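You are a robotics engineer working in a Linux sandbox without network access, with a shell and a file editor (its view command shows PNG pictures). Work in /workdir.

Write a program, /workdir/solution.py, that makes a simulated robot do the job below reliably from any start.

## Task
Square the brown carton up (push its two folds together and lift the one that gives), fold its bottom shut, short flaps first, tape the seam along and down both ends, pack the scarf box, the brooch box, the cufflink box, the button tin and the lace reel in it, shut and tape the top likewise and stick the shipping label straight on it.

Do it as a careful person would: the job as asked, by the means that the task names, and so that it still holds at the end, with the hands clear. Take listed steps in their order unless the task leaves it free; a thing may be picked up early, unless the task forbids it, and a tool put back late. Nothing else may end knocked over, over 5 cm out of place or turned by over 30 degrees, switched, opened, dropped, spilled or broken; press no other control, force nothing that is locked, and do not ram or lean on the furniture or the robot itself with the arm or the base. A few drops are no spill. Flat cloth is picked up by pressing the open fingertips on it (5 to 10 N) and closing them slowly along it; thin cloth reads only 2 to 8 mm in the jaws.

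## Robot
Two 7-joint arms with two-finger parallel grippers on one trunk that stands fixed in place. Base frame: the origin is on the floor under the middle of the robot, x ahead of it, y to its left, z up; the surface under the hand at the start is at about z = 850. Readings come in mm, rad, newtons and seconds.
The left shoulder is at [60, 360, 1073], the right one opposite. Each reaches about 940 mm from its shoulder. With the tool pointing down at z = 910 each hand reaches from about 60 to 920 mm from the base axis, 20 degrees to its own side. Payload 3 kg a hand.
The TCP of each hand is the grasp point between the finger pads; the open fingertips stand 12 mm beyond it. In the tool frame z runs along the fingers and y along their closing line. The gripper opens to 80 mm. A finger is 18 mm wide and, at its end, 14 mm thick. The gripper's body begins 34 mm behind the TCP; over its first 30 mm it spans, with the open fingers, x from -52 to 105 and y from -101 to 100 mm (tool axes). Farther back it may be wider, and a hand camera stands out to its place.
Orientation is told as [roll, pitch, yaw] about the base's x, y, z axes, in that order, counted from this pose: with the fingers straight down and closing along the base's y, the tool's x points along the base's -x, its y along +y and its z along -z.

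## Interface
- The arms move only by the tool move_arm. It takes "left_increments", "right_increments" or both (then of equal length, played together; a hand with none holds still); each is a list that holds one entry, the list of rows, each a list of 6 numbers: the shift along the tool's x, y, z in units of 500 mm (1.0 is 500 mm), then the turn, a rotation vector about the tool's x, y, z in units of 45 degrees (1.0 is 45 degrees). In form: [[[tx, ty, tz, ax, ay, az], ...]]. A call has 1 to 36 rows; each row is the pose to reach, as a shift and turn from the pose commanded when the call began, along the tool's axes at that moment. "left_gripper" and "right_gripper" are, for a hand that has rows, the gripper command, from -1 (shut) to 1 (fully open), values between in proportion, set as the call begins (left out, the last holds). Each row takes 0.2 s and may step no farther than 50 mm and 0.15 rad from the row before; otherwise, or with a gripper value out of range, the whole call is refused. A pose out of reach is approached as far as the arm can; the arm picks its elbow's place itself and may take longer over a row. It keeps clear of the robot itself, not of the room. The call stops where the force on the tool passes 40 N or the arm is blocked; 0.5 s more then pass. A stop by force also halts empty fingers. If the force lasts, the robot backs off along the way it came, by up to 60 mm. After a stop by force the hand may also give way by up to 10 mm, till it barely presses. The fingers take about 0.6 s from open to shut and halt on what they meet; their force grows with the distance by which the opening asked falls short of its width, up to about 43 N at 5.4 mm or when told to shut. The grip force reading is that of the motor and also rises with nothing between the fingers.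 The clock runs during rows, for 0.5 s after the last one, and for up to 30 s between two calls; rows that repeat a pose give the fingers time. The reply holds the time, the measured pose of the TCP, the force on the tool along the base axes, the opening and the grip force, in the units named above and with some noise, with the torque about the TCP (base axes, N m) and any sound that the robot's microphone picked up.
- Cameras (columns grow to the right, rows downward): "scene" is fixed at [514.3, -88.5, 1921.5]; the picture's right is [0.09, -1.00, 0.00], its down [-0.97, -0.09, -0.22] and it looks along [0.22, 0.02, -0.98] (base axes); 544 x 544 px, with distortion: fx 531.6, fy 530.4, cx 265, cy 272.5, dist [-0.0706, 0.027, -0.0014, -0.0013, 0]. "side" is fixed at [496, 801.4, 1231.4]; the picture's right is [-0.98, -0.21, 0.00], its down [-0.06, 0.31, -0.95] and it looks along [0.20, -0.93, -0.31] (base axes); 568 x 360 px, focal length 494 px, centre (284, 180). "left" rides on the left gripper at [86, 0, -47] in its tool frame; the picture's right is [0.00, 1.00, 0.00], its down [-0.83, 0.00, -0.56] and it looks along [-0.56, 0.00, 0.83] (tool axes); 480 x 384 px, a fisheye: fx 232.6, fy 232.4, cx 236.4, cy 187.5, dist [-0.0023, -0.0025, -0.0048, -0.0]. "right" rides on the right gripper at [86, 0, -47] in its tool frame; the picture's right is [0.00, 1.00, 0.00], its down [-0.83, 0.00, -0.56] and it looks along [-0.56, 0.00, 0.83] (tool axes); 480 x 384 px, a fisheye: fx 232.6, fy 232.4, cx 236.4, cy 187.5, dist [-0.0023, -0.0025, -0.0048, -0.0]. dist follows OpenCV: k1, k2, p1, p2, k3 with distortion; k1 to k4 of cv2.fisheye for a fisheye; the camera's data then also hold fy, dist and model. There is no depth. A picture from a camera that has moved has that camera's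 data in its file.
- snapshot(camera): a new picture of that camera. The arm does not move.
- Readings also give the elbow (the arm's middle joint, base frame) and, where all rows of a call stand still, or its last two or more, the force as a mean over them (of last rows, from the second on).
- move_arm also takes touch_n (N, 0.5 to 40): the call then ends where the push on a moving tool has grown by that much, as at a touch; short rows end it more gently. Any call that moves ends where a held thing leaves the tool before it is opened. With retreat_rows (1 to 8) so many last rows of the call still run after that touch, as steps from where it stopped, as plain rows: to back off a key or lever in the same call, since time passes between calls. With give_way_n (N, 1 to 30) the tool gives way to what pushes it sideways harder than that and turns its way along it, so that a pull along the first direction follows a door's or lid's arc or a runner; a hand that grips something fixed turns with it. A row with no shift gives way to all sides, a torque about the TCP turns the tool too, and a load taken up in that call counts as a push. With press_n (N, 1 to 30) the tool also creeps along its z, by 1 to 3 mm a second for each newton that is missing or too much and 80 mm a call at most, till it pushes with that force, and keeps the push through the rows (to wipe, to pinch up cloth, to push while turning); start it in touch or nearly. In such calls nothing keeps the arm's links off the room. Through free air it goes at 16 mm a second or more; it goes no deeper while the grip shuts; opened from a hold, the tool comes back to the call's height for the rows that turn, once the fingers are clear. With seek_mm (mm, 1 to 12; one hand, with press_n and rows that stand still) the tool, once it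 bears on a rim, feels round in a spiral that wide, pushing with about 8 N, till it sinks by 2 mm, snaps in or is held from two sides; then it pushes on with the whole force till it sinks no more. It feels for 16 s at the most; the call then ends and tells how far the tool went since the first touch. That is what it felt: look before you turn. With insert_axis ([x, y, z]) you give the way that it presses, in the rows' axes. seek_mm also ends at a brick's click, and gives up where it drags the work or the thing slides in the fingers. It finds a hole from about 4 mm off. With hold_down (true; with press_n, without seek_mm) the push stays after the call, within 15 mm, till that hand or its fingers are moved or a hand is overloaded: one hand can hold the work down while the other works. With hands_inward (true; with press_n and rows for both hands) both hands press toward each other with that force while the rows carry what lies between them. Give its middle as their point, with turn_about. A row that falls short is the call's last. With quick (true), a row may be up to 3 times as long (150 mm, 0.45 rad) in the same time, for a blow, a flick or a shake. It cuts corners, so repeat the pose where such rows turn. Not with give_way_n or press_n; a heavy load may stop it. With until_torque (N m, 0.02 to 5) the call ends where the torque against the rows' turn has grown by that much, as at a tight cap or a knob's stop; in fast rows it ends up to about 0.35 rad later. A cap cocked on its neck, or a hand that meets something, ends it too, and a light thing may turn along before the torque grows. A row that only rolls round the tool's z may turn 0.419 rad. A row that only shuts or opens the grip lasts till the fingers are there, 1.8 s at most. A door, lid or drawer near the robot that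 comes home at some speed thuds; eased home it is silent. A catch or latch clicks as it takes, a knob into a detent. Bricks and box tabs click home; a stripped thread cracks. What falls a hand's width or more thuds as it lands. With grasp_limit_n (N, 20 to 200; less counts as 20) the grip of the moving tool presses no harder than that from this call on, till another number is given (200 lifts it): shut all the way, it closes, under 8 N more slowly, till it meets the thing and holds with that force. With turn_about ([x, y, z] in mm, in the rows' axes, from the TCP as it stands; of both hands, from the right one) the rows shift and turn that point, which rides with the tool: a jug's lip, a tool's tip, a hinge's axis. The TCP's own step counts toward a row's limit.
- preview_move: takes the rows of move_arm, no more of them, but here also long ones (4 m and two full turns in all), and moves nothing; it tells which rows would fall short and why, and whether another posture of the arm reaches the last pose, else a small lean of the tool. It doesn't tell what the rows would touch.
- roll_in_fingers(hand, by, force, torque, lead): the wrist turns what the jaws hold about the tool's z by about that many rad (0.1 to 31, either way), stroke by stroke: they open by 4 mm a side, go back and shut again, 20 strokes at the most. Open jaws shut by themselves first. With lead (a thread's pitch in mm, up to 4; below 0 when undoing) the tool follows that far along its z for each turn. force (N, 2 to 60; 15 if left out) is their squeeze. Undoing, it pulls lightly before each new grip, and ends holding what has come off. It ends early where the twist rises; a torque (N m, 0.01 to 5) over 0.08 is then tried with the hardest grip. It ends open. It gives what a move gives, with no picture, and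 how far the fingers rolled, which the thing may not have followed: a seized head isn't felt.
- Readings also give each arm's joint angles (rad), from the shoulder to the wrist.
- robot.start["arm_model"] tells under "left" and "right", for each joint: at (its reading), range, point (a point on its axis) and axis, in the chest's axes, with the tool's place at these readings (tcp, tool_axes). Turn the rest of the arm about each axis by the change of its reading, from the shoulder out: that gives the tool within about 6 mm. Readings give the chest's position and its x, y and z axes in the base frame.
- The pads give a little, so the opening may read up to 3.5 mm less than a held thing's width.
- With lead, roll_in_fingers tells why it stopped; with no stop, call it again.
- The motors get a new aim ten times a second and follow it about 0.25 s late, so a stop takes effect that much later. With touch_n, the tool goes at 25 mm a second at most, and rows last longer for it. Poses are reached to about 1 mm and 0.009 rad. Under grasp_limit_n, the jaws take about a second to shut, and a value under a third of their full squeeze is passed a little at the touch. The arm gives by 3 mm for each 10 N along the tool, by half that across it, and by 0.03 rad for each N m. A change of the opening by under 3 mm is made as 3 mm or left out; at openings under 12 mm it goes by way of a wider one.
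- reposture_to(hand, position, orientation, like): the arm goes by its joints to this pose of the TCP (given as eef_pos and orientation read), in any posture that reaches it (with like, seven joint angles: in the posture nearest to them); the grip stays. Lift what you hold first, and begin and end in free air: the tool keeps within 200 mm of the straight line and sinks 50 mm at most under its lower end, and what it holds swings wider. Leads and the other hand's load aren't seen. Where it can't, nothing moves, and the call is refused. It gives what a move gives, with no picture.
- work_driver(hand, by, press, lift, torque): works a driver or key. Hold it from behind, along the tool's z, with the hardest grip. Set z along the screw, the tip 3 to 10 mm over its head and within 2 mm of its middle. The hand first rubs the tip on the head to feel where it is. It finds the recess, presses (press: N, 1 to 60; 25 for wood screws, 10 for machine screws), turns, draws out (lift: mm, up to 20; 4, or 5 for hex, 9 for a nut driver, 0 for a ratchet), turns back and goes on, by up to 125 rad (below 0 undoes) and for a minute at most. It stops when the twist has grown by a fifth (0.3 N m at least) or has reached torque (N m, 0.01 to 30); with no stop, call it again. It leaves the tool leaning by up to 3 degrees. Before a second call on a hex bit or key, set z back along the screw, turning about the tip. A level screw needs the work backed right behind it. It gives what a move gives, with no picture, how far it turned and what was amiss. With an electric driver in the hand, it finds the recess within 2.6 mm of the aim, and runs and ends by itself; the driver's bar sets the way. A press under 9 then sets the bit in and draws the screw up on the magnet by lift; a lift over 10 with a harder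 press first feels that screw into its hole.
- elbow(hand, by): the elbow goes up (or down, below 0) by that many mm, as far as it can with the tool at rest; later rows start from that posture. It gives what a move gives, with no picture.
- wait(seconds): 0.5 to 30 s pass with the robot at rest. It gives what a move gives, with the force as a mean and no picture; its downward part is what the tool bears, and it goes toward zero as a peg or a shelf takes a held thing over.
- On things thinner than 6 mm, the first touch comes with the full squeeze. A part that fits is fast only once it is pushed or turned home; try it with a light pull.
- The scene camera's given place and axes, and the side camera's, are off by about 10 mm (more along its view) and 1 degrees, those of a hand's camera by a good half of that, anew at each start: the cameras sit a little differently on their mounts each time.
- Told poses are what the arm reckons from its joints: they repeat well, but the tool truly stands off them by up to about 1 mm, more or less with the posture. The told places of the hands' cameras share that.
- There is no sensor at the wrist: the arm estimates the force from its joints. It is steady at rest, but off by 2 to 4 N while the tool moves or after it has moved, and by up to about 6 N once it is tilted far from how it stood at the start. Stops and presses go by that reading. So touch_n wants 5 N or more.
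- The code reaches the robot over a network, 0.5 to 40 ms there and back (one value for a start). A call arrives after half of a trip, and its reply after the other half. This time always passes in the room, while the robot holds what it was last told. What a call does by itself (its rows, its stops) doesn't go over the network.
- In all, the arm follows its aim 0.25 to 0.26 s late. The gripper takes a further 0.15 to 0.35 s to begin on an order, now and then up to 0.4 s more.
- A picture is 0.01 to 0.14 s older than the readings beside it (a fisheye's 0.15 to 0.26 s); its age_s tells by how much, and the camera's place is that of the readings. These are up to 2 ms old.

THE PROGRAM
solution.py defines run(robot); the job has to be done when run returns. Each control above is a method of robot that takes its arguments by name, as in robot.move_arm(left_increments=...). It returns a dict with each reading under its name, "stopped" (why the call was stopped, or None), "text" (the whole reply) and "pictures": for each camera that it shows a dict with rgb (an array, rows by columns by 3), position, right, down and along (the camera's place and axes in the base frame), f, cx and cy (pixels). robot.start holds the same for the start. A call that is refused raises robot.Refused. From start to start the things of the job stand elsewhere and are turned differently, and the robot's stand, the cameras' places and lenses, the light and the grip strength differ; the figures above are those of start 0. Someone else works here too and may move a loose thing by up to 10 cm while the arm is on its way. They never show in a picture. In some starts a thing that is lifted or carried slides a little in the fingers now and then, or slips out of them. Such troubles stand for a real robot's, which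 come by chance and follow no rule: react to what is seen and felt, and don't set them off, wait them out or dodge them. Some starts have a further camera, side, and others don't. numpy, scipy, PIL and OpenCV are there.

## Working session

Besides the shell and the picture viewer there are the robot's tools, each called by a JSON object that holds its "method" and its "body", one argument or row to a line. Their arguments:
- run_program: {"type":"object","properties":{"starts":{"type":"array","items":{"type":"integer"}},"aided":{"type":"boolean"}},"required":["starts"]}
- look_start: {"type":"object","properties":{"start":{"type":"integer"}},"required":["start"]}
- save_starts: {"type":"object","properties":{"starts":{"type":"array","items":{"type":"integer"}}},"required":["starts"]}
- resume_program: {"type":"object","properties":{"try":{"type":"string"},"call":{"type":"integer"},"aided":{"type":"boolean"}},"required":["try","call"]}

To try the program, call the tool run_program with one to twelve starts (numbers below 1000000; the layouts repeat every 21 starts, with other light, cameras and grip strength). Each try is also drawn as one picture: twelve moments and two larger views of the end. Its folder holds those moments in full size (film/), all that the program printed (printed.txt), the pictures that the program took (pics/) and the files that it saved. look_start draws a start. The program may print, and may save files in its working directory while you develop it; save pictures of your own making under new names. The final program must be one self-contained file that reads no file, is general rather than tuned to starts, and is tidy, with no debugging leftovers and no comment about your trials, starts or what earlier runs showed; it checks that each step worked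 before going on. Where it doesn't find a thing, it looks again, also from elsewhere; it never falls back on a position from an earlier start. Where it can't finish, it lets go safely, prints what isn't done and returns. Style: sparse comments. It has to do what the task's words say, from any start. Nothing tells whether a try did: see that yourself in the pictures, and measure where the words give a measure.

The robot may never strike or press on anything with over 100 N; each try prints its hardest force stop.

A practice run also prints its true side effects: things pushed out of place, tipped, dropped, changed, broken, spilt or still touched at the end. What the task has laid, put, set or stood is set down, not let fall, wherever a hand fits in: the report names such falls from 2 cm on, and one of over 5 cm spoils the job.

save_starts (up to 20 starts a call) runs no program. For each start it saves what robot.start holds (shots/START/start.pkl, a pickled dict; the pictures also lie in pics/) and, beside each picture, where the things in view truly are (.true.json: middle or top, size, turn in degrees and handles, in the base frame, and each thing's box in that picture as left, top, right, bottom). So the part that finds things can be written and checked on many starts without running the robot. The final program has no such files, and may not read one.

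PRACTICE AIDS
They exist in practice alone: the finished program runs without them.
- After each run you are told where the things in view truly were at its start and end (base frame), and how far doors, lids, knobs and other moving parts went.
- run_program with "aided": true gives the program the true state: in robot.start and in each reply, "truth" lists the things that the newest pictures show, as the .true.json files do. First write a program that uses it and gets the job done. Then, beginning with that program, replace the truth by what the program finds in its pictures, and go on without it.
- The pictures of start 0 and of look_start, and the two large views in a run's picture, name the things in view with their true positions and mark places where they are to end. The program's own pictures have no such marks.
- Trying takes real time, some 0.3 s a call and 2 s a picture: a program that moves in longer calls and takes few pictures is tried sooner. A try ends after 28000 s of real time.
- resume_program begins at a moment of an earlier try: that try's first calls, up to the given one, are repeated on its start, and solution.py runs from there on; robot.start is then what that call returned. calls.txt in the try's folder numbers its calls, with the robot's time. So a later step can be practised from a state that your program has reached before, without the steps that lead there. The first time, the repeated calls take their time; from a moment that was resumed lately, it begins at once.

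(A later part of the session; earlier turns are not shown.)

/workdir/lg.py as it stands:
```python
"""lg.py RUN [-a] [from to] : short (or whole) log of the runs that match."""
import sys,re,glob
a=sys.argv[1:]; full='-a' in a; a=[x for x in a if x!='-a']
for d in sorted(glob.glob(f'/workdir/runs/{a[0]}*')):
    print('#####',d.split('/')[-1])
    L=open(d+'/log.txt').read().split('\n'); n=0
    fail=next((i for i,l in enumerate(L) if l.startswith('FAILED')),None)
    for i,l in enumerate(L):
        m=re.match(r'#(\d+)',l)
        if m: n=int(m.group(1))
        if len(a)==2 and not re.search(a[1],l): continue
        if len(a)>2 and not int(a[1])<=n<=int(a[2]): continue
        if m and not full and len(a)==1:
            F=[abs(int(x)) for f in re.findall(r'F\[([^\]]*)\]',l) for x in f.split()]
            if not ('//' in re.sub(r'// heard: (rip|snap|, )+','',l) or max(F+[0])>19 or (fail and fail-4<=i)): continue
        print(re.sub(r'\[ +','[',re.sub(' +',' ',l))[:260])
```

```bash
cd /workdir && wc -l src/*.py && cat src/a_base.py src/b_kin.py
```

```text
  214 src/a_base.py
   46 src/b_kin.py
   59 src/c_cam.py
   67 src/d_cal.py
  226 src/dbg.py
  146 src/e_fit.py
  146 src/f_find.py
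  271 src/m_steps.py
  169 src/n_tape.py
  161 src/o_pack.py
   53 src/p_label.py
  182 src/r_job.py
 1740 total
import contextlib
import functools
import itertools
import math
import re
import types

import cv2
import numpy as np
from scipy.optimize import least_squares
from scipy.spatial.transform import Rotation, Slerp

X, Y, Z = np.eye(3)
DOWN = np.diag([-1.0, 1.0, -1.0])
HANDS = ("left", "right")
CAMERA = np.array([86.0, 0.0, -47.0])
TABLE = 850.0
TIP = np.array([0.0, 0.0, 12.0])

# The carton's inner size, its card and flaps, in mm. The short flaps' creases are sunk below the rim.
LONG, SHORT, CARD, FLAP = 220.0, 150.0, 3.5, 75.0
WALL, SUNK = 101.4, 4.1
RIM_UP, RIM_DOWN = CARD / 2 + WALL, FLAP + WALL
END = LONG / 2 + CARD


class Failed(Exception):
    pass


class Slipped(Failed):
    pass


def require(condition, otherwise):
    if not condition:
        raise Failed(otherwise)


def vec(*a):
    return np.array(a, float)


def unit(v):
    return np.asarray(v, float) / np.linalg.norm(v)


def sin(deg):
    return math.sin(math.radians(deg))


def cos(deg):
    return math.cos(math.radians(deg))


def rot(axis, deg):
    return Rotation.from_rotvec(unit(axis) * math.radians(deg)).as_matrix()


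def rotvec(R):
    return Rotation.from_matrix(R).as_rotvec()


def wrap(deg, period=360.0):
    return (deg + period / 2) % period - period / 2


def pose(p=(0, 0, 0), R=np.eye(3)):
    T = np.eye(4)
    T[:3, :3], T[:3, 3] = R, p
    return T


def inv(T):
    return pose(-T[:3, :3].T @ T[:3, 3], T[:3, :3].T)


def apply(T, pts):
    return np.asarray(pts, float) @ T[:3, :3].T + T[:3, 3]


def shifted(T, d):
    return pose(T[:3, 3] + d, T[:3, :3])


def aim(z, x):
    """Tool axes with the fingers along z and the camera side towards x."""
    z = unit(z)
    x = unit(x - np.dot(x, z) * z)
    return np.column_stack([x, np.cross(z, x), z])


def turned(T, point, axis, deg):
    R = rot(axis, deg)
    return pose(point - R @ point, R) @ T


def blend(A, B, t):
    R = A[:3, :3] @ Rotation.from_rotvec(t * rotvec(A[:3, :3].T @ B[:3, :3])).as_matrix()
    return pose(A[:3, 3] + t * (B[:3, 3] - A[:3, 3]), R)


def gap(A, B):
    return np.linalg.norm(A[:3, 3] - B[:3, 3]), np.linalg.norm(rotvec(A[:3, :3].T @ B[:3, :3]))


class Arms:
    """Moves both hands through poses given in the base frame."""

    def __init__(self, robot):
        self.robot = robot
        self.last = robot.start
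        self.cmd = {h: self.at(h) for h in HANDS}
        self.chain = {h: Chain(robot.start, h) for h in HANDS}
        self.mount = {h: np.zeros(6) for h in HANDS}
        self.rips = 0

    def at(self, hand):
        R = Rotation.from_euler("xyz", self.last[hand + "_orientation"]).as_matrix()
        return pose(self.last[hand + "_eef_pos"], R @ DOWN)

    def force(self, hand):
        return np.array(self.last[hand + "_force"])

    def width(self, hand):
        return self.last[hand + "_grip_width"]

    def joints(self, hand):
        return np.array(self.last[hand + "_joint angles"])

    def sync(self, *hands):
        for h in hands or HANDS:
            self.cmd[h] = self.at(h)

    def play(self, rows, grips, **options):
        """Plays the rows in one call. Returns how many of them were done; one that falls a little short is the last."""
        args = dict(options)
        for h, poses in rows.items():
            steps = [inv(self.cmd[h]) @ T for T in poses]
            args[h + "_increments"] = [[[*map(float, S[:3, 3] / 500), *map(float, rotvec(S[:3, :3]) / (math.pi / 4))] for S in steps]]
            if grips.get(h) is not None:
                args[h + "_gripper"] = float(np.clip(grips[h] / 40 - 1, -1, 1))
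        idle = {h: self.at(h) for h in HANDS if h not in rows}
        self.last = self.robot.move_arm(**args)
        text, stopped = self.last["text"], self.last["stopped"]
        if stopped:
            self.cmd.update(idle)
        self.rips += len(re.findall(r"\brip\b", text))
        short = dict(re.findall(r"(left|right) hand out of reach\D*(\d+)", text))
        done = min(map(int, short.values()), default=len(poses))
        for h, poses in rows.items():
            self.cmd[h] = self.at(h) if stopped or h in short else poses[done - 1]
        if "left the tool" in (stopped or ""):
            raise Slipped("it slipped out of the fingers")
        require(not stopped or "touch_n" in options, stopped)
        for h in short:
            distance, angle = gap(self.cmd[h], rows[h][done - 1])
            require(distance < 35 and angle < 0.2, f"the {h} arm doesn't reach its goal")
        return done

    def move(self, left=None, right=None, step=40.0, turn=0.13, grips=None, hold=0, **options):
        """Goes through the given poses; returns why it stopped, or None."""
        ways = {h: [w] if isinstance(w, np.ndarray) else list(w)
                for h, w in zip(HANDS, (left, right)) if w is not None}
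        count = max(map(len, ways.values()))
        ways = {h: [self.cmd[h]] + w + w[-1:] * (count - len(w)) for h, w in ways.items()}
        rows = {h: [] for h in ways}
        for i in range(count):
            gaps = [gap(w[i], w[i + 1]) for w in ways.values()]
            n = max(1, *(math.ceil(max(d / step, a / turn) - 1e-6) for d, a in gaps))
            for h, w in ways.items():
                rows[h] += [blend(w[i], w[i + 1], (k + 1) / n) for k in range(n)]
        rows = {h: r + r[-1:] * hold for h, r in rows.items()}
        done = self.play({h: r[:36] for h, r in rows.items()}, grips or {}, **options)
        rest = {h: r[done:] for h, r in rows.items() if r[done:]}
        return self.last["stopped"] or (self.move(**rest, step=step, turn=turn, **options) if rest else None)

    def go(self, hand, way, grip=None, **options):
        return self.move(**{hand: way}, grips={hand: grip}, **options)

    def grip(self, hand, width, **options):
        self.go(hand, self.cmd[hand], grip=width, hold=3, **options)
        return self.width(hand)

    def reposture(self, hand, T, like):
        """Takes a pose in the posture nearest to these joint angles; where the robot finds no way there, the hand comes nearer first."""
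        angles = Rotation.from_matrix(T[:3, :3] @ DOWN).as_euler("xyz")
        for turn in (0, 0.5, 1):
            with contextlib.suppress(self.robot.Refused):
                self.last = self.robot.reposture_to(hand=hand, position=T[:3, 3].tolist(), orientation=angles.tolist(), like=[float(q) for q in like])
                return self.sync(hand)
            self.go(hand, pose(blend(self.cmd[hand], T, 0.7 + 0.3 * turn)[:3, 3], blend(self.cmd[hand], T, turn)[:3, :3]))

    def ready(self, hand, T, like=None):
        """Rises clear of the table and takes the pose, by default with the elbow out."""
        if self.cmd[hand][2, 3] < 1150:
            here = self.cmd[hand][:3, 3]
            back = min(0, 620 - here[0])
            self.go(hand, [shifted(self.cmd[hand], vec(back * k, 0, (1160 - here[2]) * h)) for k, h in ((0.3, 0.6), (1, 1))])
        self.reposture(hand, T, self.chain[hand].elbow_out(T) if like is None else like)

    def set_elbow(self, hand, z):
        self.last = self.robot.elbow(hand=hand, by=float(z - self.last[hand + "_elbow"][2]))

    def picture(self, hand):
        return self.robot.snapshot(camera=hand)["pictures"][hand]

    def blocks(self):
        return [b for h in HANDS for b in hand_blocks(self.at(h), self.width(h))]

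    def look(self, hand, way=None, **options):
        if way is not None:
            self.go(hand, way, hold=2, **options)
        return View(mounted(self.picture(hand), self.mount[hand]), self.blocks())


class Chain:
    """Kinematics of one arm in the base frame."""

    def __init__(self, start, hand):
        model = start["arm_model"][hand]
        chest = pose(start["chest position"], np.array(start["chest axes"]).T)
        self.zero = np.array(model["at"])
        self.low, self.high = np.array(model["range"]).T
        self.low[3] = max(self.low[3], 0.47)
        self.points = apply(chest, model["point"])
        self.axes = np.array([chest[:3, :3] @ unit(a) for a in model["axis"]])
        axes = Rotation.from_matrix(np.array(model["tool_axes"]).T).as_matrix()
        self.tool = chest @ pose(model["tcp"], axes)

    def forward(self, q):
        T, points, axes = np.eye(4), [], []
        for p, a, angle in zip(self.points, self.axes, q - self.zero):
            points.append(apply(T, p))
            axes.append(T[:3, :3] @ a)
            R = cv2.Rodrigues(a * angle)[0]
            T = T @ pose(p - R @ p, R)
        return T @ self.tool, np.array(points), np.array(axes)

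    def solve(self, goal, q, margin=0.05, rounds=60, held=()):
        """Joint angles near q for a pose, and how far (mm) they miss it."""
        q = np.array(q, float)
        low, high = self.low + margin, self.high - margin
        for _ in range(rounds):
            T, points, axes = self.forward(q)
            error = np.r_[goal[:3, 3] - T[:3, 3], 300 * cv2.Rodrigues(goal[:3, :3] @ T[:3, :3].T)[0].ravel()]
            miss = np.linalg.norm(error)
            if miss < 0.3:
                break
            J = np.vstack([np.cross(axes, T[:3, 3] - points).T, 300 * axes.T])
            J[:, list(held)] = 0
            for _ in range(2):
                dq = J.T @ np.linalg.solve(J @ J.T + 100 * np.eye(6), error)
                J[:, ((q <= low) & (dq < 0)) | ((q >= high) & (dq > 0))] = 0
            q = np.clip(q + dq * min(1, 0.3 / (np.abs(dq).max() + 1e-9)), low, high)
        return q, miss

    def elbow_out(self, goal, shoulder=0.0):
        tries = [self.solve(goal, (shoulder, 0.3, 0.3, 1.8, 0, 1.2, roll), held=[0]) for roll in (-0.8, -2.8, 1.2)]
        return min(tries, key=lambda t: round(t[1] / 5))[0]
```

```bash
cd /workdir && cat src/p_label.py src/n_tape.py src/r_job.py
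```

```text
def reaching(pitch):
    """Axes of the right hand with its fingers forward and down, one jaw above the other."""
    return aim(vec(cos(pitch), 0, -sin(pitch)), -Y)


def take_label(A, L):
    def near(x, y, z, pitch=30):
        return L @ pose(vec(x - 39, y + 10, z + 5) - reaching(40) @ TIP, reaching(pitch))

    # The wrist is nearly straight here, so the arm takes a posture in which it bends up and down.
    A.ready("right", near(-130, 0, 220), A.chain["right"].solve(near(0, 0, 0, 40), (-0.65, 0.8, 0.8, 1.5, -1.57, 0.3, -0.4), held=[0])[0])
    for _ in range(3):
        poses = near(-70, 0, 120), near(-110, 50, 190), near(-110, -50, 190)
        L = locate(A, "right", "the label", poses, lambda views: find_label(views, L[:2, 3], 130), 0.5)
        A.go("right", [near(-70, 0, 120), near(-30, 0, 10, 40)], grip=44)
        under = not A.go("right", near(0, 0, 0, 40), step=5, hold=1, touch_n=15)
        if under:
            A.go("right", near(0, 0, 5, 40), grip=0, hold=4, touch_n=35)
        if under and A.width("right") < 4:
            A.go("right", [near(-10, 0, 20, 40), near(-20, 0, 60, 40)], step=6)
            if A.width("right") > 0.15:
                A.go("right", near(-60, 0, 150), step=15)
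                return
        A.grip("right", 44)
        A.go("right", near(-40, 0, 10, 40), step=10)
    raise Failed("the fingers miss the label")


def stick_label(A, B):
    L = B @ pose(vec(-5, -27, RIM_UP + CARD))

    def hold(pitch, z):
        return L @ pose(vec(-19, 10, z) - reaching(pitch) @ vec(0, 0, 32), reaching(pitch))

    def dab(x, z):
        return L @ pose(vec(x, 0, z + 10.5), DOWN)

    A.move([steadying(B, 45, RIM_UP + z) for z in (170, 25)], [shifted(hold(30, 100), vec(40, -150, 10)), hold(30, 100)], step=20)
    A.go("left", steadying(B, 45, RIM_UP - 2), step=5)
    A.go("right", [hold(30, 70), hold(32, 45), hold(40, 22)], step=6)
    A.go("right", [hold(50, 3), hold(50, -4), hold(50, 1)], step=3)
    A.grip("right", 14)
    here = A.cmd["right"]
    A.go("right", [shifted(here, -d * here[:3, 2]) for d in (10, 20, 30, 90)], step=10)
    A.go("left", [steadying(B, 45, RIM_UP + 60), shifted(steadying(B, 0, RIM_UP + 200), 200 * B[:3, 1])])
    A.ready("right", dab(-45, 190))
    A.go("right", dab(-45, 30), grip=30)
    for x in (-45, 0, 45):
        A.go("right", [dab(x, 8), dab(x, -4)], step=6, hold=1)
        A.go("right", dab(x, 8))
    A.go("right", dab(0, 100))


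# The tape gun's frame lies at its middle, x from the handle to the roller, z along the roll's axis.
# It is held with the handle's end resting under the hand's camera, so that its weight can't turn it in the jaws.
DRAG = pose(vec(-48, -16, 23), DOWN)
HANDLE = pose(vec(-48, -16, -1), rot(Y, -20.5) @ DOWN)
ROLLER = vec(139.5, -47, 0)
TAIL = 55


def gun_way(G, edge):
    """From the gun's place out to where the hand has room for a deep grip."""
    return [G] + [shifted(G, vec(edge + 115 - G[0, 3], y, 0)) for y in (4, 66)]


def grip_handle(A, T):
    """Shuts the fingers on the gun's handle, or opens them again if it isn't there."""
    held = not A.go("right", T, grip=45, step=5, turn=0.08, hold=1, touch_n=15) and 20 < A.grip("right", 0) < 24.5
    if not held:
        A.grip("right", 45)
    return held


def drag_gun(A, way):
    A.go("right", [shifted(G @ DRAG, Z) for G in way], step=10, hold=1)
    A.grip("right", 45)


def take_gun(A, room):
    """Finds the gun, pulls it clear of its neighbours and lifts it."""
    G = gun_way(room.gun, room.edge)[-1] if room.gun_out else room.gun
    A.ready("right", viewing(apply(G, -20 * X), 380, heading(G), 60))
    for _ in range(3):
        poses = [viewing(apply(G, -20 * X), distance, side, 58) for distance, side in ((250, 0), (380, -25), (400, 25))]
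        G = locate(A, "right", "the tape gun", poses, lambda views: find_gun(views, apply(G, 36 * X)[:2], 150), 0.38)
        if not room.gun_out:
            room.gun = G
        way = gun_way(room.gun, room.edge)[1 + room.gun_out:]
        A.go("right", [shifted(G @ DRAG, 60 * Z), shifted(G @ DRAG, 25 * Z)], grip=45)
        if grip_handle(A, G @ DRAG):
            G, room.gun_out = way[-1], True
            drag_gun(A, way)
            A.go("right", shifted(G @ HANDLE, 14 * Z), turn=0.08)
            if grip_handle(A, G @ HANDLE):
                room.gun_in_hand = True
                A.go("right", shifted(G @ HANDLE, 30 * Z), step=8)
                return
    raise Failed("the fingers miss the tape gun")


def with_gun(A, room, work):
    """Does some work with the gun in the right hand, and begins anew if it slips out."""
    for _ in range(4):
        try:
            if not room.gun_in_hand:
                take_gun(A, room)
            return work()
        except Slipped:
            room.gun_in_hand = False
    raise Failed("the tape gun keeps slipping out")


def put_gun(A, room):
    way = gun_way(room.gun, room.edge)[::-1]
    here, over = A.cmd["right"], shifted(way[0] @ HANDLE, 120 * Z)
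    A.go("right", [shifted(blend(here, over, 0.5), vec(0, -40, 70)), over, shifted(way[0] @ HANDLE, 40 * Z)], step=30, turn=0.11)
    A.go("right", way[0] @ HANDLE, step=5, hold=1, touch_n=15)
    A.grip("right", 45)
    room.gun_in_hand = False
    A.go("right", shifted(way[0] @ DRAG, 3 * Z), step=8, turn=0.08)
    if grip_handle(A, way[0] @ DRAG):
        drag_gun(A, way[1:])
        room.gun_out = False
    A.go("right", shifted(A.cmd["right"], 100 * Z), step=20)
    require(not room.gun_out, "the tape gun can't be put back")


def rolling(B, x, z, slope, twist=0):
    """The hand that holds the roller at x, z of the carton, the gun's handle raised by the slope. Weak jaws press harder with a twist."""
    R = np.column_stack([X * cos(slope) - Z * sin(slope), X * sin(slope) + Z * cos(slope), -Y])
    return B @ pose(vec(x, 0, z) - R @ ROLLER, R) @ turned(HANDLE, HANDLE[:3, 3], Z, twist)


def roll(A, B, top, way, **options):
    """Takes the roller through (x, height over the top, slope and perhaps twist)."""
    A.go("right", [rolling(B, x, top + z, *angles) for x, z, *angles in way], **options)


def tape_end(A, B, top, out, slope, heights, push, twist=0):
    """Rolls along the far (1) or near (-1) end wall. The gun yields in the jaws under this push, so the hand keeps closing in."""
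    first, last = heights
    for more in (0, 1, 2):
        before, turn = A.rips, twist * (1 + 0.4 * more)
        roll(A, B, top, [(out * (END + 26), first, slope)], step=15)
        roll(A, B, top, [(out * (END + 6), first, slope)], step=4, hold=1)
        wall = apply(inv(B) @ A.at("right") @ inv(HANDLE), ROLLER)[0] - out * (push + 4 * more)
        roll(A, B, top, [(wall, first, slope, 0.8 * turn), (wall - 4 * out, last, slope, turn)], step=4, turn=0.04)
        if A.rips - before >= 1 + (more == 0):
            return wall - 4 * out
        roll(A, B, top, [(out * (END + 26), last, slope)], step=10)
    raise Failed("no tape sticks to the carton's end")


def steadying(B, x, z):
    """The left hand with its fingertips on the left rim of the shut carton."""
    return leaning(apply(B, vec(x, 64, z)), B[:3, 1], 38, corner=vec(9, 0, 12))


def tape_seam(A, B, top, pressing):
    ahead, side = B[:3, 0], B[:3, 1]

    def aside(z):
        return steadying(B, -10, top + z)

    here, over = A.cmd["right"], rolling(B, END + 30, top + 15, 82)
    A.go("right", [shifted(here, vec(-60, 0, 200)), shifted(blend(here, over, 0.5), vec(-40, -60, 150)), shifted(over, vec(-30, -80, 20)), over], step=25, turn=0.1)
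    if gap(A.cmd["left"], pressing)[0] < 20:
        A.go("left", pressing, step=4)
    roll(A, B, top, [(END + 26, -TAIL, 85)], step=15)
    A.set_elbow("right", 1400)
    wall = tape_end(A, B, top, 1, 85, (-TAIL, -3), 8, np.interp(A.last["right_grasp_force"], (20, 30), (-7, 0)))
    roll(A, B, top, [(wall + 1, 5, 80), (wall - 6, 8.5, 75)], step=3)
    roll(A, B, top, [(25, 8.3, 68)], step=7)
    here = A.cmd["left"]
    upright = leaning(apply(B, vec(-115, 130, top + 35)), unit(side / 2 - ahead), 22)
    A.go("left", [shifted(here, 20 * Z - 20 * ahead), shifted(here, 30 * Z - 30 * ahead + 60 * side), upright,
                  shifted(aside(30), 50 * side), aside(20)], step=20, grip=80)
    A.go("left", aside(-7), step=5)
    roll(A, B, top, [(-40, 8, 66), (-END - 2, 7.5, 64)], step=7)
    roll(A, B, top, [(-END - 14, 7, 54), (-END - 22, 0, 36)], step=12, turn=0.08)
    wall = tape_end(A, B, top, -1, 22, (-8, -TAIL), 4)
    roll(A, B, top, [(wall - 22, -TAIL, 24)], step=8)
    A.go("right", [shifted(rolling(B, -END - 50, top - 20, 45), -80 * side), shifted(rolling(B, -END - 50, top + 60, 60), -200 * side)], step=20)
    A.go("left", aside(60), step=15)


def pinch(P, clear):
    """Both hands with their fingertips at the long walls, on the y axis of the frame P."""
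    return [P @ pose(out * (SHORT / 2 + CARD + clear) - 9 * X - R @ vec(9, 0, 12), R)
            for out in (Y, -Y) for R in [aim(-out * cos(15) + X * sin(15), -X)]]


def quarter_turn(A, first, last, corners):
    """Rolls the pinched carton by 90 degrees, its corners (in the pinch frame) clear of the table."""
    A.move(*pinch(first, -5), step=4, hold=1)
    way = []
    for t in np.linspace(0, 1, 11):
        P = blend(first, last, t)
        way.append(shifted(P, (apply(first, corners)[:, 2].min() + 15 - apply(P, corners)[:, 2].min()) * Z))
    A.move(*zip(*[pinch(P, -5) for P in way]), step=15, turn=0.1)
    A.move(*pinch(last, -5), step=5, hold=1)
    A.move(*pinch(last, 15), step=7)


def turn_over(A, B, goal):
    tall = RIM_DOWN + CARD
    corners = np.array([(x, 0, z) for x in (-END, END) for z in (-tall / 2, tall / 2)])
    stands = [B @ pose(tall / 2 * Z), goal @ pose(END * Z, rot(Y, 90)), goal @ pose(tall / 2 * Z, rot(Y, 180))]
    holds = [pose(vec(-30, 0, 50)), pose(vec(-35, 0, 12), rot(Y, -90))]
    first = stands[0] @ holds[0]
    over = pinch(shifted(first, 90 * Z), 50)
    for hand, T in zip(HANDS, over):
        A.ready(hand, shifted(T, vec(-40, 0, 1170 - T[2, 3])))
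    A.move(*zip(over, pinch(first, 15)), step=25, grips={"left": 20, "right": 20})
    for i, hold in enumerate(holds):
        if i:
            A.move(*zip(*[pinch(blend(stands[1] @ holds[0], stands[1] @ hold, t), 15) for t in (0.25, 0.5, 0.75, 1)]), turn=0.12)
        quarter_turn(A, stands[i] @ hold, stands[i + 1] @ hold, apply(inv(hold), corners))
    A.move(*pinch(shifted(stands[2] @ holds[1], 170 * Z), 70), step=25)


PARK = {"left": pose(vec(520, 250, 1170), DOWN), "right": pose(vec(520, -300, 1170), DOWN)}


def look_round(A, targets):
    """Looks at a target with each hand from five sides and learns how the cameras sit."""
    angles = (380, 0, 66), (340, -50, 56), (270, -10, 50), (340, 45, 58), (300, 5, 68)
    for hand, target in zip(HANDS, targets):
        A.ready(hand, viewing(target, *angles[0]))
    pics, blocks = {h: [] for h in HANDS}, []
    for angle in angles:
        A.move(*[viewing(target, *angle) for target in targets], grips={"left": 80, "right": 80}, hold=2)
        blocks.append(A.blocks())
        for hand in HANDS:
            pics[hand].append(A.picture(hand))
    for hand in HANDS:
        A.mount[hand] = calibrate(pics[hand], A.at(hand))
    return [[View(mounted(pic, A.mount[hand]), b) for pic, b in zip(pics[hand], blocks)] for hand in HANDS]


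def survey(A, room):
    wanted = {
        "edge": (lambda: find_edge(left + right), 0.25),
        "mat": (lambda: find_mat(left), 0.25),
        "gun": (lambda: find_gun(right), 0.35),
        "label": (lambda: find_label(right), 0.45),
        "carton": (lambda: find_flat(right, on_table(720, -50, -90), ((130, 190), 45)), 0.28),
        **{name: (lambda name=name: find_thing(left, name, (740, 240), (220, 280)), SURE) for name in THINGS},
    }
    found = {}
    for x, y in ((720, 170), (760, 300), (660, 220)):
        left, right = look_round(A, (vec(x, y, TABLE), vec(x + 10, -185 - y / 2, TABLE)))
        for name in wanted.keys() - found.keys():
            find, least = wanted[name]
            place, score = find()
            if score > least:
                found[name] = place
        if len(found) == len(wanted):
            break
    require(len(found) == len(wanted), "not to be seen: " + ", ".join(wanted.keys() - found.keys()))
    room.things = {name: found.pop(name) for name in THINGS}
    vars(room).update(found)
    lay_out(room)


def lay_out(room):
    """Picks the places to work at."""
    left, right = room.mat[:, 1].min(), room.gun[1, 3] + 64
    ahead = min(np.clip(700, room.edge + 135, room.edge + 155), room.label[0, 3] - 178)
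    room.flat = on_table(ahead, min(max(-15, right + 345), left - 160), -90)
    room.work = on_table(np.clip(room.edge + 120, 672, 692), np.clip(left - 130, -90, -40), -11)
    room.packing = on_table(room.work[0, 3], np.clip(left - 180, -95, -40), -23)


def see_flat(A, near):
    poses = [viewing(apply(near, 95 * X), *angle) for angle in ((330, 0, 66), (400, 30, 60), (400, -30, 60))]
    return locate(A, "right", "the flat carton", poses, lambda views: find_flat(views, near, (110, 30)), 0.3)


def see_tube(A, near):
    poses = [viewing(apply(near, vec(70, 0, 50)), *angle) for angle in ((360, 0, 58), (400, -25, 56), (300, 0, 68))]
    above, aside = A.look("left"), A.cmd["right"]
    found = locate(A, "right", "the carton", poses, lambda views: find_tube([above, *views], near), 0.23)
    A.go("right", aside, grip=0)
    return found


def open_carton(A, room):
    F = room.carton
    for offset in (0, -0.7, 0.7, 0):
        for _ in range(3):
            if gap(F, room.flat)[0] > 12 or gap(F, room.flat)[1] > 0.06:
                slide_flat(A, F, room.flat, room.edge)
                F = see_flat(A, room.flat)
        square_up(A, F, offset)
        F, shear = see_tube(A, F)
        if shear > 30:
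            break
        F = see_flat(A, F)
    else:
        raise Failed("the carton's fold doesn't lift")
    standing = on_table(*room.work[:2, 3], 15)
    stand_up(A, F, shear, standing)
    set_square(A, standing, room.work, shear + 10)


def shut_bottom(A, room):
    room.carton = fold_flaps(A, room.work, RIM_DOWN)


def see_shut(A, room, rim):
    room.carton = watch(A, room.carton, rim, (90, 90, 90, 90, 90), (4, 0, 0, 0, 0))


def tape(A, room, rim):
    pressing = shifted(A.cmd["left"], -3.5 * Z)
    with_gun(A, room, lambda: tape_seam(A, room.carton, rim + CARD, pressing))
    with_gun(A, room, lambda: put_gun(A, room))
    A.ready("left", PARK["left"])
    see_shut(A, room, rim)
    require(tape_share(A.look("right"), room.carton, rim) > 0.85, "the tape doesn't cover the seam")


def tape_bottom(A, room):
    tape(A, room, RIM_DOWN)


def turn_up(A, room):
    upright = on_table(*room.work[:2, 3], 0)
    turn_over(A, room.carton, upright)
    splay_top(A, upright, room.packing)
    room.carton = room.packing


def fill(A, room):
    for name in THINGS:
        pack(A, room, name)


def shut_top(A, room):
    retake_top(A, room.carton, room.work)
    room.carton = fold_flaps(A, room.work, RIM_UP)


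def tape_top(A, room):
    tape(A, room, RIM_UP)


def label(A, room):
    take_label(A, room.label)
    stick_label(A, room.carton)
    see_shut(A, room, RIM_UP)
    B = room.carton
    L, score = find_label([A.look("right")], B[:2, 3], 60, RIM_UP + 2, heading(B))
    require(score > 0.45 and abs(heading(inv(B) @ L)) < 6, "the label isn't seen lying straight on the carton")


STEPS = {
    "find the things": survey,
    "square the carton up": open_carton,
    "fold its bottom shut": shut_bottom,
    "tape its bottom": tape_bottom,
    "turn it over": turn_up,
    "pack the things": fill,
    "fold its top shut": shut_top,
    "tape its top": tape_top,
    "stick the label on": label,
}


def let_go(A, room):
    """Sets down what the hands hold and takes them away."""
    with contextlib.suppress(Failed, A.robot.Refused):
        A.sync()
        if room.gun_in_hand:
            A.go("right", shifted(A.cmd["right"], vec(0, -60, 60)), step=15)
            put_gun(A, room)
    laden = [h for h in HANDS if A.width(h) > 0.15 and A.last[h + "_grasp_force"] > 8]
    for hands in [laden] if laden and on_card(A, *laden) else zip(laden):
        with contextlib.suppress(Failed, A.robot.Refused):
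            drop = min(hand_points([A.cmd[h]], A.width(h))[:, 2].min() for h in hands) - TABLE - 5
            A.move(**{h: shifted(A.cmd[h], -drop * Z) for h in hands}, step=5, touch_n=6)
    for hand in sorted(HANDS, key=lambda h: -A.cmd[h][2, 3]):
        with contextlib.suppress(Failed, A.robot.Refused):
            A.grip(hand, min(80, A.width(hand) + 25))
            back = shifted(A.cmd[hand], -40 * A.cmd[hand][:3, 2])
            up = shifted(back, max(0, 1170 - back[2, 3]) * Z)
            A.go(hand, [back, up, pose(PARK[hand][:3, 3], up[:3, :3])], step=15)


def run(robot):
    A, room, left_to_do = Arms(robot), types.SimpleNamespace(gun_out=False, gun_in_hand=False), dict(STEPS)
    try:
        for name, step in STEPS.items():
            step(A, room)
            del left_to_do[name]
        A.ready("right", PARK["right"])
    except (Failed, robot.Refused) as trouble:
        print("Stopped:", trouble)
        let_go(A, room)
    print("Not done: " + ", ".join(left_to_do) if left_to_do else "The carton is packed, taped and labelled.")
```

```bash
cd /workdir && cp -r src src_ctx13 && python3 lg.py 078_start44 -a 372 410 | cut -c1-260
```

```text
##### 078_start44
#372 776s tape:1432 |l [620 26 1159] F[0 -1 0] w80.0 :: W89 at [690 -39 902] 171
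#373 779s tape:1432 reposture_to |l [520 250 1170] F[0 0 0] w80.0 q[0. -0.3 0.2 2.1 0.1 1.3 0.2] :: W90 at [691 -39 902] 171
#374 783s watch:853 |r [631 -122 1136] F[0 -1 0] w79.8 :: W89 at [690 -39 903] 171
SEEN p44 carton [687.8 -38.3 -9.4] [91 90 90 90 90] score 0.33 err [-1.5 0.2 -0. ] [0. 0. 0. -0. -0.] cpu 0.2
SEEN p45 share 1.00 cpu 0.0
=== 8 label t=782.7
#377 784s take_label:1292 |r [620 -122 1160] F[0 0 0] w79.8 :: W89 at [690 -39 903] 171
#378 787s take_label:1292 reposture_to |r [802 -310 1158] F[-3 -2 0] w79.8 q[-1.1 1.1 1.6 1.8 -2. 0.7 -0.5] :: W89 at [690 -39 902] 171
#379 789s take_label:1295 |r [864 -310 1057] F[0 0 1] w79.8 :: W89 at [690 -39 902] 171
SEEN p46 label [985.5 -317.4 1.8] err [1.5 0.6 0.8] score 0.74 cpu 0.1
#381 791s take_label:1296 |r [908 -311 947] F[-2 -2 1] w43.8 :: W89 at [690 -39 902] 171
#382 793s take_label:1297 |r [937 -311 937] F[-2 -1 1] w43.8 :: W89 at [690 -39 902] 171
#383 795s take_label:1299 |r [939 -311 946] F[1 -1 5] w0.4 g35 :: W89 at [690 -39 902] 171
#384 797s take_label:1301 |r [918 -311 998] F[-1 0 -1] w0.4 :: W89 at [690 -39 902] 171
#385 800s take_label:1303 |r [877 -311 1087] F[-2 -1 0] w0.4 :: W89 at [690 -39 902] 171
#386 805s stick_label:1319 |l [743 18 994] F[0 -1 -2] w80.0 |r [635 -46 1071] F[-1 -1 0] w0.4 :: W89 at [690 -39 903] 171
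#387 807s stick_label:1320 |l [743 18 971] F[0 0 3] w80.0 :: W89 at [690 -39 903] 171
#388 810s stick_label:1321 |r [638 -47 998] F[-2 -1 -1] w0.4 :: W89 at [690 -39 903] 171
#389 813s stick_label:1322 |r [642 -48 980] F[-1 0 1] w0.4 :: W89 at [690 -39 903] 171
#390 815s stick_label:1323 |r [642 -48 981] F[1 -1 1] w14.4 :: W89 at [690 -39 903] 171
#391 817s stick_label:1325 |r [586 -38 1049] F[-2 2 0] w14.4 :: W89 at [690 -39 903] 171
#392 820s stick_label:1326 |l [730 223 1169] F[1 -2 -2] w80.0 :: W89 at [690 -39 903] 170
#393 821s stick_label:1327 |r [585 -38 1158] F[-1 0 0] w14.4 :: W89 at [690 -39 902] 170
#394 824s stick_label:1327 reposture_to |r [634 -56 1158] F[-1 0 0] w14.4 q[0. 0.3 0.6 1.5 -0.2 1.4 0.8] :: W89 at [690 -39 902] 171
#395 825s stick_label:1328 |r [634 -56 997] F[-1 -1 -1] w30.4 :: W89 at [691 -34 903] 168
#396 827s stick_label:1330 |r [634 -56 968] F[-2 0 10] w30.2 :: W89 at [691 -34 902] 168
#397 828s stick_label:1331 |r [634 -56 974] F[0 1 0] w30.4 :: W89 at [691 -34 903] 168
#398 831s stick_label:1330 |r [678 -63 968] F[-4 -2 9] w30.2 :: W89 at [691 -34 902] 168
#399 832s stick_label:1331 |r [678 -64 975] F[-1 0 0] w30.4 :: W89 at [691 -34 903] 168
#400 834s stick_label:1330 |r [722 -71 968] F[-4 -1 8] w30.2 :: W89 at [691 -34 902] 168
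#401 835s stick_label:1331 |r [722 -71 974] F[-2 0 0] w30.4 :: W89 at [691 -34 903] 168
#402 836s stick_label:1332 |r [679 -65 1066] F[-1 0 0] w30.4 :: W89 at [691 -34 903] 168
#403 839s watch:853 |r [630 -123 1135] F[0 0 -1] w79.9 :: W89 at [691 -34 903] 168
SEEN p47 carton [689.6 -33.2 -11.7] [91 90 90 90 90] score 0.31 err [-0.6 0.4 0.2] [-0. 0. 0. -0. -0.] cpu 0.2
SEEN p48 label [638.6 -8.6 -12.1] err [-108. -14.1 -68.1] score 0.35 cpu 0.1
FAILED ['main:1677', 'label:1468'] the label isn't seen lying straight on the carton
[-0.2 0.5 0.3 1.3 0.5 1.5 -1.7] [-0.2 0.2 0.7 1.8 -0. 1.2 -0.5]
#409 841s let_go:1498 |l [731 223 1168] F[1 0 -2] w80.0 :: W89 at [691 -34 903] 168
#410 845s let_go:1501 |l [521 250 1170] F[1 0 -2] w80.0 :: W89 at [691 -34 903] 168
```

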